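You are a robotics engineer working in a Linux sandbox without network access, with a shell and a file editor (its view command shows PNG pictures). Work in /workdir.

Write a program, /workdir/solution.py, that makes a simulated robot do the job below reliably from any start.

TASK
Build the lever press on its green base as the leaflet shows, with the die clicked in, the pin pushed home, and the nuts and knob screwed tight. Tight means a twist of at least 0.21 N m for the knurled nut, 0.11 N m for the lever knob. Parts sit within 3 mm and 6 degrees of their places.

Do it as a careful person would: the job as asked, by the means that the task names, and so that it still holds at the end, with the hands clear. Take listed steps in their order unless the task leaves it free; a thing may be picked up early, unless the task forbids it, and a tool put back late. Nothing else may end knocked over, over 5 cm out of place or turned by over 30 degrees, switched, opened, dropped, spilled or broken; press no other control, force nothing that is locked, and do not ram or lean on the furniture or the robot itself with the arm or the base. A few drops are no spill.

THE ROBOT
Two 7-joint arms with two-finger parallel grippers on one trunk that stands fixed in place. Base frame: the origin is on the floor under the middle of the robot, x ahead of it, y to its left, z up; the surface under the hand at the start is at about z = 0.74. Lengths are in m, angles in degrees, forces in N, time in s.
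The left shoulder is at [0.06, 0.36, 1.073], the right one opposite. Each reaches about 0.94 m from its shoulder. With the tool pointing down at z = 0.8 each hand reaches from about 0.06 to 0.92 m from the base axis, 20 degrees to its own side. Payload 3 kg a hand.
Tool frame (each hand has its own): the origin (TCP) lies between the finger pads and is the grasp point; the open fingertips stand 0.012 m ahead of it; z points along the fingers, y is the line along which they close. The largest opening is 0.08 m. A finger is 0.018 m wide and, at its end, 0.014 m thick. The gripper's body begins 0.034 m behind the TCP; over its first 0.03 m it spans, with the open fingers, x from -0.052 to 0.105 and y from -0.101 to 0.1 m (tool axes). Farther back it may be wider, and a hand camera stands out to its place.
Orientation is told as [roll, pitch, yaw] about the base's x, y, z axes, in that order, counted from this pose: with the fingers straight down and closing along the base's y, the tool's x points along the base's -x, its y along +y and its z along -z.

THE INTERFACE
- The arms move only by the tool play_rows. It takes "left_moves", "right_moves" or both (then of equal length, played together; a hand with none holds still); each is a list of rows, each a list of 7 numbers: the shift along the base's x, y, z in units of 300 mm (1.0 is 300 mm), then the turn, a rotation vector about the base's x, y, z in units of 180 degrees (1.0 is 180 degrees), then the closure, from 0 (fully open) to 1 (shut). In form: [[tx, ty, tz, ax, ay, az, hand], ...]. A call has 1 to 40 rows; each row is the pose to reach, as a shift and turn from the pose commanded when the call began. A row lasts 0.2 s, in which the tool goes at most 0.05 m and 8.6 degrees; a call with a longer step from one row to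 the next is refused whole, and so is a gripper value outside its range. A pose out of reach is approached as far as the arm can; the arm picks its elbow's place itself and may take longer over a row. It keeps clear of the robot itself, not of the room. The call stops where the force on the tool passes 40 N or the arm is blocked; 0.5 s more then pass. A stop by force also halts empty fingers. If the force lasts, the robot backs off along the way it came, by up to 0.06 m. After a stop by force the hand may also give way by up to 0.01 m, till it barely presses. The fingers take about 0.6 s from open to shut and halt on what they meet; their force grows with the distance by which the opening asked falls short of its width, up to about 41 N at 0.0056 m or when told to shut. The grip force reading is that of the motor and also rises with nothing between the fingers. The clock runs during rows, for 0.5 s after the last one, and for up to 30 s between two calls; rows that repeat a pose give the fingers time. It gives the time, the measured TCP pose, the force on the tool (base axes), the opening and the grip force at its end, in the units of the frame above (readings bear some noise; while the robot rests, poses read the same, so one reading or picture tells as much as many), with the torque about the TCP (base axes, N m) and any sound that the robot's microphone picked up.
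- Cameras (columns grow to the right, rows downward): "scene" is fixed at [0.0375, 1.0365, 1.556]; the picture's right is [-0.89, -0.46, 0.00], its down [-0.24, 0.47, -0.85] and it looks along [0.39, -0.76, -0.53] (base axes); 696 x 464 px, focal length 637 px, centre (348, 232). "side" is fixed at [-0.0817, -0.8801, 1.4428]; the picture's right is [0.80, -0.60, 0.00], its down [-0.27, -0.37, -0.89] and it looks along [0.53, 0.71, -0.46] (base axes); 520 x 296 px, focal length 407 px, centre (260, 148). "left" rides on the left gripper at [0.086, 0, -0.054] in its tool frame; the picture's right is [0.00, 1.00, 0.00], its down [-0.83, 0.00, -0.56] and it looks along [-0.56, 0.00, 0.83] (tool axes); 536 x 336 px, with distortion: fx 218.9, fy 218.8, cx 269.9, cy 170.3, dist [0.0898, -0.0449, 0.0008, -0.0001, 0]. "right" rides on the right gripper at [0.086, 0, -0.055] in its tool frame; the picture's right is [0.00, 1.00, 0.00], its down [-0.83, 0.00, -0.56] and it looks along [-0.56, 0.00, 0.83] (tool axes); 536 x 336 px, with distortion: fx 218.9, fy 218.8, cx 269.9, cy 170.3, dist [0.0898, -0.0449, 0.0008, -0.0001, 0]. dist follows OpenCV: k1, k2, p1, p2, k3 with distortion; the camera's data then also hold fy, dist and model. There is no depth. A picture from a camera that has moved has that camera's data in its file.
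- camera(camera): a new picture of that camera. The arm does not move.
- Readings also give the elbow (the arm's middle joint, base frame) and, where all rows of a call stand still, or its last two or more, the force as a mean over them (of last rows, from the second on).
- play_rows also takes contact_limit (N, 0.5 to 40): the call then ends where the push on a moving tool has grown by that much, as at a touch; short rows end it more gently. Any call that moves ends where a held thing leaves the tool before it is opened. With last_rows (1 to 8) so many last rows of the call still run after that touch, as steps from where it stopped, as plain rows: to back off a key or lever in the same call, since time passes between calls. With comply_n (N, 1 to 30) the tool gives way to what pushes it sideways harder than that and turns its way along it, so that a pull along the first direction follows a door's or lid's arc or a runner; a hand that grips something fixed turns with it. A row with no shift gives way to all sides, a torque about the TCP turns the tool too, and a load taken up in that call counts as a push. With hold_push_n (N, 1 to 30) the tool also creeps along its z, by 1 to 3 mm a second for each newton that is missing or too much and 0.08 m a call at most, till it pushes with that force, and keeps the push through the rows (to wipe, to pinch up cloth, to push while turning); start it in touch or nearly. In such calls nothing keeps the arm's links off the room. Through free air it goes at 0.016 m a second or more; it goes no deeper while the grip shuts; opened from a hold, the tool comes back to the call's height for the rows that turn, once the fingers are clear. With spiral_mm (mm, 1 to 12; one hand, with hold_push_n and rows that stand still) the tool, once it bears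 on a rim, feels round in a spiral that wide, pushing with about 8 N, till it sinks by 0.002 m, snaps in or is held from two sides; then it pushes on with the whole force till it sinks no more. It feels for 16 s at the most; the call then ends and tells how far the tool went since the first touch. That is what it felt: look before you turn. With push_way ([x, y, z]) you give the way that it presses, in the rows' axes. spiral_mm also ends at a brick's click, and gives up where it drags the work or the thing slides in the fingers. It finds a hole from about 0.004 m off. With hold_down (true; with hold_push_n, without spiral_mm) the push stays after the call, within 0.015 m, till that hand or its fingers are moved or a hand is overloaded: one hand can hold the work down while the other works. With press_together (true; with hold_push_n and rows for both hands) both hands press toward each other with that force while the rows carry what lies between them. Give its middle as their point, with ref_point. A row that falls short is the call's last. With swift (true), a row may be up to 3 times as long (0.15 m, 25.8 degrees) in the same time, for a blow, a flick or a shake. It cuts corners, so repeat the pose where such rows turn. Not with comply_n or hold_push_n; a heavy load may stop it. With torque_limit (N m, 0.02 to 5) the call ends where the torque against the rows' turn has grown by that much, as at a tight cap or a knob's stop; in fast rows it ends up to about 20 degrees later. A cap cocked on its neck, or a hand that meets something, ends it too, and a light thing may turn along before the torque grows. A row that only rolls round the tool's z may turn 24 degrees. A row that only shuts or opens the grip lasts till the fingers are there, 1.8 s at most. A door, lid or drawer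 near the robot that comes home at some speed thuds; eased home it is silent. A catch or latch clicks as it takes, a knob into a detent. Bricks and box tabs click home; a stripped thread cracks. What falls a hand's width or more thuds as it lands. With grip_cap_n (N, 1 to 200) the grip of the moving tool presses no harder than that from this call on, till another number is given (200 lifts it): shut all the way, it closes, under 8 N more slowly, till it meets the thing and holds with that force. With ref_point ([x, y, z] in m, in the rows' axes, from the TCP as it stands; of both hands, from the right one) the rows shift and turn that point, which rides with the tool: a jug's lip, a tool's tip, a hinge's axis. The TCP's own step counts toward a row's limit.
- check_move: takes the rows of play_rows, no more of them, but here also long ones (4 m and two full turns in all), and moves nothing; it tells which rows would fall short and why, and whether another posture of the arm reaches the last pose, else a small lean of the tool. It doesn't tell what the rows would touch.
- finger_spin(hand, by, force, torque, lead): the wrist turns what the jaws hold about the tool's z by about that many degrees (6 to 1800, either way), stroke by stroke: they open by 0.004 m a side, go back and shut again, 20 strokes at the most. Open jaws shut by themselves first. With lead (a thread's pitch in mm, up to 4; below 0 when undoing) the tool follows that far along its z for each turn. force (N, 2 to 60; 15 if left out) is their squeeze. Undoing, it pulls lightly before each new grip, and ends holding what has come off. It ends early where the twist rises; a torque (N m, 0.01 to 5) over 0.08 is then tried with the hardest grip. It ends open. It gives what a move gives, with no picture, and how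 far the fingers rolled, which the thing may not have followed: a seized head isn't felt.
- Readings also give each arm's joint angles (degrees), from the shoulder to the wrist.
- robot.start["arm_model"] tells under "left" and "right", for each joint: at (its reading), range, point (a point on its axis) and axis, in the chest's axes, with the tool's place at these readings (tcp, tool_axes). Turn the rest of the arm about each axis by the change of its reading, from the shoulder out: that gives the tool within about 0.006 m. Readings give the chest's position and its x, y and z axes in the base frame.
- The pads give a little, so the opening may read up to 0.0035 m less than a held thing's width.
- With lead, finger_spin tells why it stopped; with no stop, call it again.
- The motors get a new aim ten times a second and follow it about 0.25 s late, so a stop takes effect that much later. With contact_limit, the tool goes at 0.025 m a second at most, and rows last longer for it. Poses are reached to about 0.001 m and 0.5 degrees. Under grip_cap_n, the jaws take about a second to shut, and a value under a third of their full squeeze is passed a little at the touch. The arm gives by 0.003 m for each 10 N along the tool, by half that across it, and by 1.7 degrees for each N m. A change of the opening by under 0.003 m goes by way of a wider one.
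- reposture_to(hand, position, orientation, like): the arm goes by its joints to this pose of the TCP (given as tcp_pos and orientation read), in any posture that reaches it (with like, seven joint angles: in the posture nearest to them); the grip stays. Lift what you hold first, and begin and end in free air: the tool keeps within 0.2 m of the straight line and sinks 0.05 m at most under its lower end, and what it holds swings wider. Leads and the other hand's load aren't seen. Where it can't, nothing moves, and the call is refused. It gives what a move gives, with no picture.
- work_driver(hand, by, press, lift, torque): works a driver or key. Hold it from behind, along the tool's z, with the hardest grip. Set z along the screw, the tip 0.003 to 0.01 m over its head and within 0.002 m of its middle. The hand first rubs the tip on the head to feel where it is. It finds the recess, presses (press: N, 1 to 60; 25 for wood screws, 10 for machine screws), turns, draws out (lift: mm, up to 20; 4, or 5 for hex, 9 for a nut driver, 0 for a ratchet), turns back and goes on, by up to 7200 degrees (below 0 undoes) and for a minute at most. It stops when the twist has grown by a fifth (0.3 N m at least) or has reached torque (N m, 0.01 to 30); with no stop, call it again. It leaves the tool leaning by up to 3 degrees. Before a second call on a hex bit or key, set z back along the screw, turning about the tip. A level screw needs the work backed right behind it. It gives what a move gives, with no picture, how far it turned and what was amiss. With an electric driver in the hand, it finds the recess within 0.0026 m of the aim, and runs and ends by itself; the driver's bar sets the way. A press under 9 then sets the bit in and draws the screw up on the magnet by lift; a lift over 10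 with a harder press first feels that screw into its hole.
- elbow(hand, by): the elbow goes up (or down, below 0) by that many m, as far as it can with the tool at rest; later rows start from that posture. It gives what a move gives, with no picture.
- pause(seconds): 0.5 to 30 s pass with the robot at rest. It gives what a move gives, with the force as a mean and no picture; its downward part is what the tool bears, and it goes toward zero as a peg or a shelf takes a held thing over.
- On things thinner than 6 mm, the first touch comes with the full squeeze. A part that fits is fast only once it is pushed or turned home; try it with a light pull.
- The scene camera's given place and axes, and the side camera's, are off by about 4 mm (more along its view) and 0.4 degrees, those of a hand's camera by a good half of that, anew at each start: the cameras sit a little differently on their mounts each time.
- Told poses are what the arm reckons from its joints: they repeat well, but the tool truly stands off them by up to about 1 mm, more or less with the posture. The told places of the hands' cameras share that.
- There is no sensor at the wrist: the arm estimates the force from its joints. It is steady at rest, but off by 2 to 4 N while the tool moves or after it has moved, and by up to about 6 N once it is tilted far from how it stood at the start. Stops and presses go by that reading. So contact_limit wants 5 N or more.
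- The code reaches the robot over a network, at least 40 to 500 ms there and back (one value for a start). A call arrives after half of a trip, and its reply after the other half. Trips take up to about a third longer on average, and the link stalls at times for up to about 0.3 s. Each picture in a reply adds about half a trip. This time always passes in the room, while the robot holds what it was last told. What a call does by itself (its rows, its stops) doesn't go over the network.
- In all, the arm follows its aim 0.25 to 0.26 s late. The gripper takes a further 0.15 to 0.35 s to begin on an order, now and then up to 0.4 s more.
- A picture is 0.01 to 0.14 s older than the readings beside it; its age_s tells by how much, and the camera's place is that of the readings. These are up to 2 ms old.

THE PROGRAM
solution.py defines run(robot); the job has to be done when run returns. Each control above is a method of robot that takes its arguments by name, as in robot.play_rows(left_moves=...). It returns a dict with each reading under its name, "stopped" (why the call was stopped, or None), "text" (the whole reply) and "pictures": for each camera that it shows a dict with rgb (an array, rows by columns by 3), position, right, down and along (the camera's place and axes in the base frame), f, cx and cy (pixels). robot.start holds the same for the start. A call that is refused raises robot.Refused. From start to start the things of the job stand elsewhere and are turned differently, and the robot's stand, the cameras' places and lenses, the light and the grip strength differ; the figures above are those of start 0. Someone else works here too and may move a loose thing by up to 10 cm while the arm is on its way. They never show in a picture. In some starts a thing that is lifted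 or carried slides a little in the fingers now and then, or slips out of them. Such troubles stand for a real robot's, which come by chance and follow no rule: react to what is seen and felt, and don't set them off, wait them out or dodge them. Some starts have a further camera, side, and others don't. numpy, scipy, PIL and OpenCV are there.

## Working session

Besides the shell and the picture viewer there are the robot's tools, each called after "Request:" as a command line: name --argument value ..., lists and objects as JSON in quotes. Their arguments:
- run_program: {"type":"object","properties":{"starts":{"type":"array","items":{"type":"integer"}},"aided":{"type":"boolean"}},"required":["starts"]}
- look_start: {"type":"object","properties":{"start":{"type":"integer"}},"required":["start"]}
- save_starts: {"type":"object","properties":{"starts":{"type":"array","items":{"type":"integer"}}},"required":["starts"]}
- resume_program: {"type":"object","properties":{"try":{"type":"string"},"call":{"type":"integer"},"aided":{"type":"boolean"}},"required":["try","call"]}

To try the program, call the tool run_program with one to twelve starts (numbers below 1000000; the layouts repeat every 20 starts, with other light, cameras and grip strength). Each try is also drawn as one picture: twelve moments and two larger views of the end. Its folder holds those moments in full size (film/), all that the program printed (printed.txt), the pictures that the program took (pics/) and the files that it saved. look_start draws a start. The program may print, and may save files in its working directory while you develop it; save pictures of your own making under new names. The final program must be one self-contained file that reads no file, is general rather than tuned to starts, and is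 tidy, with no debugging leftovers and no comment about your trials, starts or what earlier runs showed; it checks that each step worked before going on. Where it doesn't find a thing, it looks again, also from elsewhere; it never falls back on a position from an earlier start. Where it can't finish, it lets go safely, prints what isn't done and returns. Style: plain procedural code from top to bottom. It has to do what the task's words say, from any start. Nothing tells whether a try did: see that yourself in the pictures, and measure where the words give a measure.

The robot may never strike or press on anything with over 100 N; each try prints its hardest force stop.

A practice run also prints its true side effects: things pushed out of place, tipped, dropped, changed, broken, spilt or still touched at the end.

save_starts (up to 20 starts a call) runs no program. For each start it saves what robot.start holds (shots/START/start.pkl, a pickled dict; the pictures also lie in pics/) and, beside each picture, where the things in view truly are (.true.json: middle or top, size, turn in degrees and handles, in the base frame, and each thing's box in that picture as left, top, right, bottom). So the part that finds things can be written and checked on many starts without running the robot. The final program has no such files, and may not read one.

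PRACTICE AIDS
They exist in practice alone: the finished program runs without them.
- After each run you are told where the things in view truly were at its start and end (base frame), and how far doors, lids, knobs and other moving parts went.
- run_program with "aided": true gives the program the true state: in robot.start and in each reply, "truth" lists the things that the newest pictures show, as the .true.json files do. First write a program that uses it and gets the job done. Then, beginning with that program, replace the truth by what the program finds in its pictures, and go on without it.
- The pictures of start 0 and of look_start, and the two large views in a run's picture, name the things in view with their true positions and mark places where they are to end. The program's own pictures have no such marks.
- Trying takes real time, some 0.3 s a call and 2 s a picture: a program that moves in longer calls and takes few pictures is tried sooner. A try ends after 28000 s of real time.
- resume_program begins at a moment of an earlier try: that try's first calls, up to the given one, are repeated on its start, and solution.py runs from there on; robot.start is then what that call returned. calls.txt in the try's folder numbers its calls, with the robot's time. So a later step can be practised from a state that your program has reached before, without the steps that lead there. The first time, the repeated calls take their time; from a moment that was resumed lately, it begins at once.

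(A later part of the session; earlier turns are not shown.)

```bash
cd /workdir && sed -n 1,400p runs/018_start32/log.txt | grep -vE "torque_limit" | cut -c1-210 | head -120
```

```text
#75 spot 55 s [('buffer', -6, 163, 0, 0, 0), ('bar', 163, 294, 0, -79, 0), ('buffer', -210, 331, 0, 0, 0), ('die', -209, 230, 0, 0, 0), ('washer', -172, -186, 18, 0, 0), ('washer', -176, -136, 18, 0, 0), ('knob
#75 base [695.4  89.9 739.9] 0.07 leaflet [195.   -1.8   0.   -2.4   0. ]
#76 PLAN die left final cost 5.9 pick [-209.   229.8   21.   -34.   180. ] put [  0.    0.   29.  -57.9 180. ] 22.3 s
#81   play l 2 {'contact_limit': 8} t 129.5 [-208.1  229.1   21.1] [-0.2, -0.1, -34.0] F [-0.5, 1.0, 0.3] Mz 0.19 w 37.2 0.0
#84   took [ 0.3  0.  -0.6  0.   0.1  0. ] w 22.6 [[-209.0, 230.0, 10.0, 148.0, 0]]
#87   held die [ 0.1 -0.  -0.1 -0.  -0.2] score 0.57 w 22.6 true-believed(tool) [(array([0.9, 0.5, 0.9]), 0)]
#89   held die [ 0.1 -0.  -0.   0.  -0.2] score 0.58 w 22.6 true-believed(tool) [(array([0.5, 0.5, 1.4]), 0)]
#90   lineup [-0.3  0.   0.9  0.   0.   0.1]
#91   play l 8 {'contact_limit': 6} t 147.1 [ 0.2 -0.2 30.7] [0.1, -0.1, -57.6] F [-0.4, -0.3, 2.5] Mz 0.12 w 22.6 30.4
#92   play l 8 {'hold_push_n': 20} t 149.9 [ 0.3 -0.8 29.5] [0.2, -0.2, -57.6] F [-9.2, 4.8, 21.5] Mz 0.25 w 22.6 30.1 heard: snap
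#98   CHECK die True 0.8 [ 0.1 -0.3  0.5  0.   0.   0. ] 0.97 [[-0.0, 0.0, 18.0, 125.0, 0]]
#99 PLAN seat left final cost 3.1 pick [-109.5 -182.4   13.   -22.   180. ] put [ -0.1  48.   79.  -51.9 180. ] 1.5 s
#104   play l 2 {'contact_limit': 8} t 169.8 [-108.8 -183.2   13.6] [0.1, -0.2, -21.8] F [-0.7, -0.8, -0.8] Mz 0.09 w 38.4 0.0
#107   took [ 0.5  0.  -0.9  0.  -0.1  0. ] w 25.2 [[-109.0, -183.0, 4.0, 29.0, 0], [-51.0, 189.0, 4.0, 81.0, 0]]
#110   held seat [ 0.3 -0.  -0.2  0.2  0. ] score 0.62 w 25.2 true-believed(tool) [(array([ 0.6, -0.1,  0.3]), 0)]
#112   held seat [ 0.4  0.  -0.2  0.1  0.1] score 0.63 w 25.2 true-believed(tool) [(array([0.1, 0.1, 0.3]), 0)]
#113   lineup [ 0.  -0.2  0.6  0.   0.   0.1]
#114   play l 20 {'contact_limit': 6} t 188.5 [-0.2 47.4 95.1] [0.0, 0.0, -52.1] F [0.8, -0.8, -0.9] Mz 0.1 w 25.2 30.6
#115   play l 12 {'contact_limit': 6} t 191.8 [ 0.3 47.3 78.4] [0.0, 0.1, -52.1] F [-0.4, 1.2, -0.4] Mz 0.06 w 25.2 29.8
#120   CHECK seat True 0.83 [ 0.3 -0.2  0.9  0.   0.   0. ] 0.67 [[-0.0, 48.0, 18.0, -1.0, 0], [-51.0, 189.0, 4.0, 81.0, 0]]
#121 PLAN seat left final cost 3.2 pick [-51.1 189.5  13.   14.  180. ] put [  0.1 -48.   79.  -45.9 180. ] 1.2 s
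#126   play l 2 {'contact_limit': 8} t 209.6 [-50.2 188.5  13.4] [-0.1, 0.1, 14.0] F [-0.2, 0.3, -1.3] Mz 0.12 w 37.9 0.1
#129   took [ 0.4  0.  -0.7  0.  -0.1  0. ] w 24.2 [[-0.0, 48.0, 18.0, -1.0, 0], [-51.0, 189.0, 4.0, 86.0, 0]]
#132   held seat [ 0.5 -0.  -0.3  0.3 -0. ] score 0.57 w 24.2 true-believed(tool) [(array([0.6, 0.1, 0.5]), 0)]
#134   held seat [ 0.5 -0.  -0.3  0.3 -0.2] score 0.58 w 24.2 true-believed(tool) [(array([0.4, 0.5, 0.4]), 0)]
#135   lineup [-0.4 -0.1  0.4  0.   0.   0.1]
#136   play l 20 {'contact_limit': 6} t 228.2 [  0.  -48.3  95.1] [0.0, 0.3, -45.7] F [0.5, 0.1, -1.9] Mz 0.21 w 24.2 29.9
#137   play l 12 {'contact_limit': 6} t 231.5 [  0.2 -48.8  78.8] [0.0, 0.4, -45.7] F [1.0, 1.0, -0.9] Mz 0.13 w 24.2 30.1
#142   CHECK seat True 0.84 [0.2 0.1 0.7 0.  0.  0. ] 0.7 [[-0.0, 48.0, 18.0, -1.0, 0], [-0.0, -48.0, 18.0, 28.0, 0]]
#143 PLAN spring left final cost 4.7 pick [-25.8 229.5  26.  -34.  180. ] put [ -0.1  48.   79.  -57.9 180. ] 1.3 s
#148   play l 2 {'contact_limit': 8} t 249.1 [-24.8 228.8  26. ] [-0.1, 0.1, -34.0] F [-0.5, 0.4, 0.5] Mz -0.12 w 31.0 0.1
#151   took [ 0.4  0.   0.2  0.  -0.1  0. ] w 18.0 [[119.0, 46.0, 17.0, 168.0, 0], [-26.0, 229.0, 17.0, 16.0, 0]]
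#154   held spring [ 0.  -0.  -0.  -0.  -0.1] score 0.68 w 18.0 true-believed(tool) [(array([ 0.9, -0.3, -0.7]), 0)]
#156   held spring [ 0.1 -0.  -0.1 -0.1 -0.1] score 0.68 w 18.0 true-believed(tool) [(array([ 0.6,  0.3, -0.4]), 0)]
#157   lineup [-0.2 -0.5  0.3  0.   0.   0. ]
#158   play l 20 {'contact_limit': 6} t 268.2 [ -0.6  47.1 108.8] [0.1, 0.1, -57.9] F [0.3, 0.2, -0.3] Mz 0.11 w 18.0 30.1
#159   play l 21 {'contact_limit': 6} t 273.2 [-0.7 47.1 79. ] [0.1, 0.1, -57.9] F [0.4, 0.4, -0.2] Mz 0.11 w 18.0 29.6
#164   CHECK spring True 0.57 [-0.  -0.4 -0.1  0.   0.   0. ] 0.91 [[119.0, 46.0, 17.0, 168.0, 0], [-1.0, 48.0, 39.0, -8.0, 0]]
#165 PLAN spring left RELAY cost 7.7 pick [119.9  45.7  26.  -28.  174. ] put [-197.3  173.8   26.   -28.   174. ] 5.3 s
#170   play l 2 {'contact_limit': 8} t 293.9 [119.5  45.5  25.7] [0.1, -6.1, -28.1] F [-0.1, 1.1, -1.3] Mz 0.09 w 31.2 0.0
#173   took [-0.8  0.  -0.1  0.   0.1  0. ] w 18.0 [[119.0, 46.0, 17.0, 168.0, 0], [-1.0, 48.0, 39.0, -8.0, 0]]
#175   held spring [ 0.  -0.   0.  -0.  -0.1] score 0.74 w 18.0 true-believed(tool) [(array([ 1.4, -0.1, -1.2]), 0)]
#177   play l 12 {'contact_limit': 6} t 308.3 [-197.5  173.8   25.2] [0.0, -6.1, -28.1] F [-0.3, -0.9, -0.4] Mz 0.1 w 18.0 30.4
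#180 PLAN spring left final cost 4.7 pick [-197.3  173.8   26.   -38.   180. ] put [  0.1 -48.   79.  -57.9 180. ] 1.2 s
#185   play l 2 {'contact_limit': 8} t 320.4 [-197.5  173.7   26.3] [0.0, 0.2, -37.7] F [0.3, -0.6, -1.3] Mz 0.16 w 31.0 0.1
#188   took [ 0.2  0.  -0.4  0.  -0.2  0. ] w 17.8 [[-198.0, 174.0, 17.0, 168.0, 0], [-1.0, 48.0, 39.0, -8.0, 0]]
#191   held spring [-0.   0.   0.  -0.  -0.3] score 0.71 w 17.8 true-believed(tool) [(array([ 0.3, -0.2,  0.9]), 0)]
#193   held spring [ 0.   0.  -0.  -0.  -0.1] score 0.69 w 17.8 true-believed(tool) [(array([ 0.7, -0.2,  1.1]), 0)]
#194   lineup [-0.3  0.   0.9  0.   0.   0.1]
#195   play l 20 {'contact_limit': 6} t 339.2 [ -0.1 -48.5 109. ] [0.1, 0.3, -57.8] F [-0.2, 1.4, -0.5] Mz 0.13 w 17.8 30.2
#196   play l 21 {'contact_limit': 6} t 344.3 [ -0.3 -48.1  79.5] [0.1, 0.3, -57.8] F [-0.3, 0.3, -1.4] Mz 0.02 w 17.8 30.1
#201   CHECK spring True 0.55 [-0.1  0.1 -0.4  0.   0.   0. ] 0.88 [[-0.0, -47.0, 39.0, 149.0, 0], [-1.0, 48.0, 39.0, -8.0, 0]]
#202 PLAN bar left RELAY cost 4.7 pick [163.  294.5  15.   11.1 174. ] put [-41.3 281.8  15.  -30.  174. ] 10.8 s
#207   play l 2 {'contact_limit': 8} t 369.5 [162.  293.2  16.4] [-0.2, -6.0, 11.8] F [-0.6, 0.5, -0.7] Mz 0.07 w 45.1 0.0
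#210   took [-0.3  0.   0.1  0.   0.1 -0. ] w 31.9 [[162.0, 293.0, 7.0, 12.0, 0]]
#212   held bar [-0.   0.   0.1  0.  -0. ] score 0.77 w 31.9 true-believed(tool) [(array([ 0.9, -0.6,  1.1]), 0)]
#214   play l 12 {'contact_limit': 6} t 384.2 [-41.1 281.9  16.2] [0.0, -6.1, -30.1] F [-0.2, 0.7, 2.5] Mz -0.1 w 31.9 30.3
#217 PLAN bar left final cost 0.9 pick [-41.3 281.8  15.  -30.  180. ] put [  0.    0.   73.  -89.9 180. ] 0.7 s
#222   play l 2 {'contact_limit': 8} t 396.6 [-41.3 282.1  15.9] [-0.1, 0.1, -30.3] F [-0.6, 1.0, -0.2] Mz 0.04 w 44.9 0.1
#225   took [ 0.2  0.  -0.1  0.  -0.1  0. ] w 31.9 [[-41.0, 282.0, 7.0, -30.0, 0]]
#228   held bar [-0. -0.  0. -0.  0.] score 0.76 w 31.9 true-believed(tool) [(array([-0.4, -0.5,  1.8]), 0)]
#230   held bar [-0. -0.  0. -0.  0.] score 0.77 w 31.9 true-believed(tool) [(array([ 0.1, -0.5,  1.3]), 0)]
#231   lineup [-0.1  0.3  0.5  0.   0.   0.1]
#232   play l 20 {'contact_limit': 6} t 417.1 [-0.2  0.1 98.2] [-0.1, 0.1, -90.0] F [-0.2, 1.8, -3.2] Mz 0.13 w 31.9 30.3
#233   play l 18 {'contact_limit': 6} t 421.6 [-0.2  0.4 73.2] [-0.1, 0.1, -90.0] F [1.0, 1.0, -4.0] Mz 0.13 w 31.9 29.9
#238   CHECK bar True 0.9 [-0.2  0.4  0.8  0.   0.   0.2] 0.88 [[-0.0, 0.0, 63.0, -90.0, 0]]
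#239 PLAN buffer left final cost 3.8 pick [-210.2  330.8   13.5  -22.   180. ] put [ -0.1  48.   85.  -51.9 180. ] 1.5 s
#244   play l 2 {'contact_limit': 8} t 440.0 [-209.6  330.    13.9] [0.1, 0.0, -22.0] F [0.1, -0.2, -0.1] Mz -0.07 w 35.3 0.0
#247   took [ 0.3  0.  -0.4  0.  -0.   0. ] w 20.6 [[-210.0, 330.0, 7.0, 18.0, 0], [-6.0, 162.0, 6.0, -60.0, 0]]
#250   held buffer [-0.1 -0.   0.   0.1 -0. ] score 0.64 w 20.6 true-believed(tool) [(array([-0.1,  0.3,  1.4]), 0)]
#252   held buffer [-0.1  0.   0.  -0.1 -0. ] score 0.66 w 20.6 true-believed(tool) [(array([-0.1,  0.1,  0.7]), 0)]
#253   lineup [ 0.  -0.4  0.5  0.   0.   0.1]
#254   play l 20 {'contact_limit': 6} t 458.5 [ 0.5 47.5 96.1] [0.0, 0.1, -51.8] F [0.0, 0.9, -0.9] Mz 0.05 w 20.6 30.3
#255   play l 9 {'contact_limit': 6} t 460.3 [ 0.7 47.5 94.9] [0.0, 0.1, -51.8] F [0.0, -0.4, 0.1] Mz 0.08 w 20.6 30.2 stopped in row 5 (left hand): the force on the tool changed by as much as was asked; the co
#256   play l 8 {'contact_limit': 8} t 462.7 [-0.2 47.7 85.5] [0.0, 0.1, -51.8] F [0.4, 0.0, -0.1] Mz 0.1 w 20.6 30.0
#261   CHECK buffer True 0.74 [-0.1 -0.4 -0.3  0.   0.   0. ] 0.71 [[-0.0, 48.0, 76.0, -12.0, 0], [-6.0, 162.0, 6.0, -60.0, 0]]
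#262 PLAN buffer left final cost 3.9 pick [ -5.7 162.6  13.5 -34.  180. ] put [  0.1 -48.   85.  -45.9 180. ] 0.9 s
#267   play l 2 {'contact_limit': 8} t 479.5 [ -6.2 161.8  13.8] [-0.1, -0.3, -34.0] F [-0.7, 1.5, -0.3] Mz 0.04 w 35.5 0.1
#270   took [ 0.5  0.  -0.8  0.   0.1  0. ] w 20.9 [[-0.0, 48.0, 76.0, -12.0, 0], [-6.0, 162.0, 7.0, -62.0, 0]]
#273   held buffer [-0.1 -0.   0.1  0.   0.1] score 0.67 w 20.9 true-believed(tool) [(array([-1. , -0.3,  1.7]), 0)]
#275   held buffer [-0.  -0.   0.   0.   0.1] score 0.65 w 20.9 true-believed(tool) [(array([-0.6,  0.3,  1.2]), 0)]
#276   lineup [-0.2  0.1  0.4  0.   0.   0.1]
#277   play l 20 {'contact_limit': 6} t 496.9 [  0.  -48.6  95.5] [-0.1, -0.2, -45.6] F [0.2, -0.1, -1.6] Mz 0.02 w 20.9 30.2
#278   play l 9 {'contact_limit': 6} t 498.7 [ -0.1 -48.6  95. ] [-0.1, -0.2, -45.6] F [0.4, 0.1, -1.6] Mz 0.11 w 20.9 29.9 stopped in row 5 (left hand): the force on the tool changed by as much as was asked; t
#279   play l 8 {'contact_limit': 8} t 500.4 [ -0.3 -48.5  94.8] [-0.1, -0.2, -45.6] F [0.9, 1.1, -0.8] Mz 0.06 w 20.9 30.0 stopped in row 5 (left hand): the force on the tool changed by as much as was asked; t
#280   play l 2 {'hold_push_n': 8, 'spiral_mm': 3} t 503.4 [ -0.3 -48.7  83.3] [0.1, 0.0, -46.0] F [-1.9, 1.9, 0.7] Mz 0.25 w 20.9 30.1 the left tool went since the first touch: [-0.0002, 0.0002, -0.0117] stopp
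#285   CHECK buffer True 0.72 [-0.  -0.7  0.1  0.   0.   0. ] 0.7 [[-0.0, 48.0, 76.0, -12.0, 0], [-0.0, -48.0, 76.0, -74.0, 0]]
#286 PLAN punch left final cost 0.2 pick [-125.   130.1   60.   -40.   180. ] put [  0.    0.  101.  -51.9 180. ] 1.1 s
#291   play l 2 {'contact_limit': 8} t 520.7 [-123.6  129.6   60.7] [-0.1, -0.1, -40.1] F [0.3, 1.2, -0.3] Mz 0.01 w 27.6 0.2
#294   took [ 1.4  0.  -0.5  0.   0.1  0. ] w 13.4 [[-124.0, 131.0, 40.0, -93.0, 0]]
#297   held punch [-0.1  0.   0.1  0.1 -0.2] score 0.56 w 13.4 true-believed(tool) [(array([-0.3,  0. ,  1.2]), 0)]
#299   held punch [-0.1 -0.   0.   0.   0.1] score 0.58 w 13.4 true-believed(tool) [(array([-0.4,  0.2,  1. ]), 0)]
#300   lineup [-0.1  0.5  0.7  0.   0.   0.1]
#301   play l 19 {'contact_limit': 6} t 538.2 [  0.4  -0.9 100.8] [-0.2, -0.2, -51.9] F [0.0, 1.3, -2.8] Mz 0.1 w 13.4 30.1
#306   CHECK punch True 0.6 [ 0.2 -0.6  0.7  0.   0.   0. ] 1.0 [[-0.0, 0.0, 80.0, -105.0, 0]]
#308 check ll short: row 9 (row 9: joint 7 at its end (1 is at the shoulder); short by 0.157 m and 2.0 degrees; another posture of the arm reaches the last pose)
#309 check  5, 6, 7, 8, 9 (row 5: joint 7 at its end (1 is at the shoulder); short by 0.011 m and 21.0 degrees; another posture of the arm reaches the last pose)
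#310 PLAN bridge right RELAY cost 8.1 pick [  77.1 -122.    40.   136.5  174. ] put [-142.3  -35.7   40.  -120.   174. ] 6.0 s
#315   play r 2 {'contact_limit': 8} t 563.3 [  76.7 -121.7   39.8] [0.0, 6.1, 136.3] F [0.4, -0.6, -0.9] Mz 0.08 w 41.0 0.1
#318   took [ 0.2  0.  -0.5  0.  -0.1  0. ] w 27.8 [[91.0, -135.0, 25.0, 46.0, 0]]
#320   held bridge [ 0.2  0.  -0.1 -0.3  0. ] score 0.72 w 27.8 true-believed(tool) [(array([-0.9, -0.1,  0. ]), 0)]
#322   play r 12 {'contact_limit': 6} t 579.8 [-142.2  -35.7   39.5] [0.0, 6.1, -120.1] F [1.0, 0.0, -2.7] Mz 0.05 w 27.8 29.7
#327 PLAN bridge left final cost 1.2 pick [-142.3  -35.7   40.  -120.   180. ] put [ 34.    0.  123.5   0.1 180. ] 4.1 s
#332   play l 2 {'contact_limit': 8} t 603.1 [-142.4  -35.8   41.1] [0.0, -0.2, -119.5] F [0.7, 0.5, -0.3] Mz 0.02 w 40.6 0.1
#335   took [0.1 0.  0.3 0.  0.1 0. ] w 27.8 [[-133.0, -19.0, 25.0, 150.0, 0]]
#338   held bridge [-0.1  0.   0.1  0.2 -0. ] score 0.72 w 27.8 true-believed(tool) [(array([-0.8,  1. ,  1.3]), 0)]
#340   held bridge [-0.1  0.   0.1  0.1 -0.1] score 0.72 w 27.8 true-believed(tool) [(array([-0.6,  0.5,  0.7]), 0)]
#341   lineup [-0.7 -0.7  0.4  0.   0.   0.1]
#342   play l 20 {'contact_limit': 6} t 625.7 [ 33.3  -0.1 129.6] [-0.2, 0.2, 0.1] F [-1.8, 0.7, -3.2] Mz 0.08 w 27.8 30.2
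#343   play l 5 {'contact_limit': 6} t 627.6 [ 33.   -0.3 124.3] [0.0, 0.0, 0.1] F [-0.4, 1.1, -4.0] Mz 0.09 w 27.8 29.8
#348   CHECK bridge True 0.79 [-1.1 -0.7  0.7 -0.   6.   0.1] 0.75 [[17.0, 0.0, 106.0, -90.0, 6]]
#349 PLAN washer left final cost 6.3 pick [-176.1 -136.4   25.   -58.   180. ] put [ -0.1  48.  111.  -45.9 180. ] 1.2 s
#354   play l 2 {'contact_limit': 8} t 644.4 [-175.6 -137.8   25.2] [0.0, 0.1, -58.0] F [-0.7, -0.2, 0.0] Mz 0.27 w 34.6 0.1
#357   took [ 0.7  0.  -0.8  0.  -0.1  0. ] w 20.6 [[-175.0, -136.0, 21.0, -85.0, 2], [-171.0, -186.0, 20.0, -85.0, 0]]
#360   held washer [-0.1  0.   0.1  0.  -0. ] score 0.58 w 20.6 true-believed(tool) [(array([0.2, 0.2, 0. ]), 2)]
#362   held washer [-0.1  0.   0.1 -0.1 -0.2] score 0.62 w 20.6 true-believed(tool) [(array([1. , 0.7, 0.1]), 2)]
#363   lineup [-0.4 -1.   0.1  0.   0.   0.1]
#364   play l 7 {'contact_limit': 6} t 659.4 [  0.2  46.9 111. ] [-0.2, 0.1, -45.6] F [0.7, 1.6, 0.7] Mz -0.02 w 20.6 29.9
#369   CHECK washer True 0.58 [ 0.2 -0.3  0.5  0.   0.   0. ] 0.91 [[1.0, 48.0, 100.0, -72.0, 3], [-171.0, -186.0, 20.0, -85.0, 0]]
#371 PLAN washer right final cost 6.4 pick [-171.6 -186.3   25.    50.   180. ] put [  0.1 -48.  111.   50.1 180. ] 2.9 s
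```

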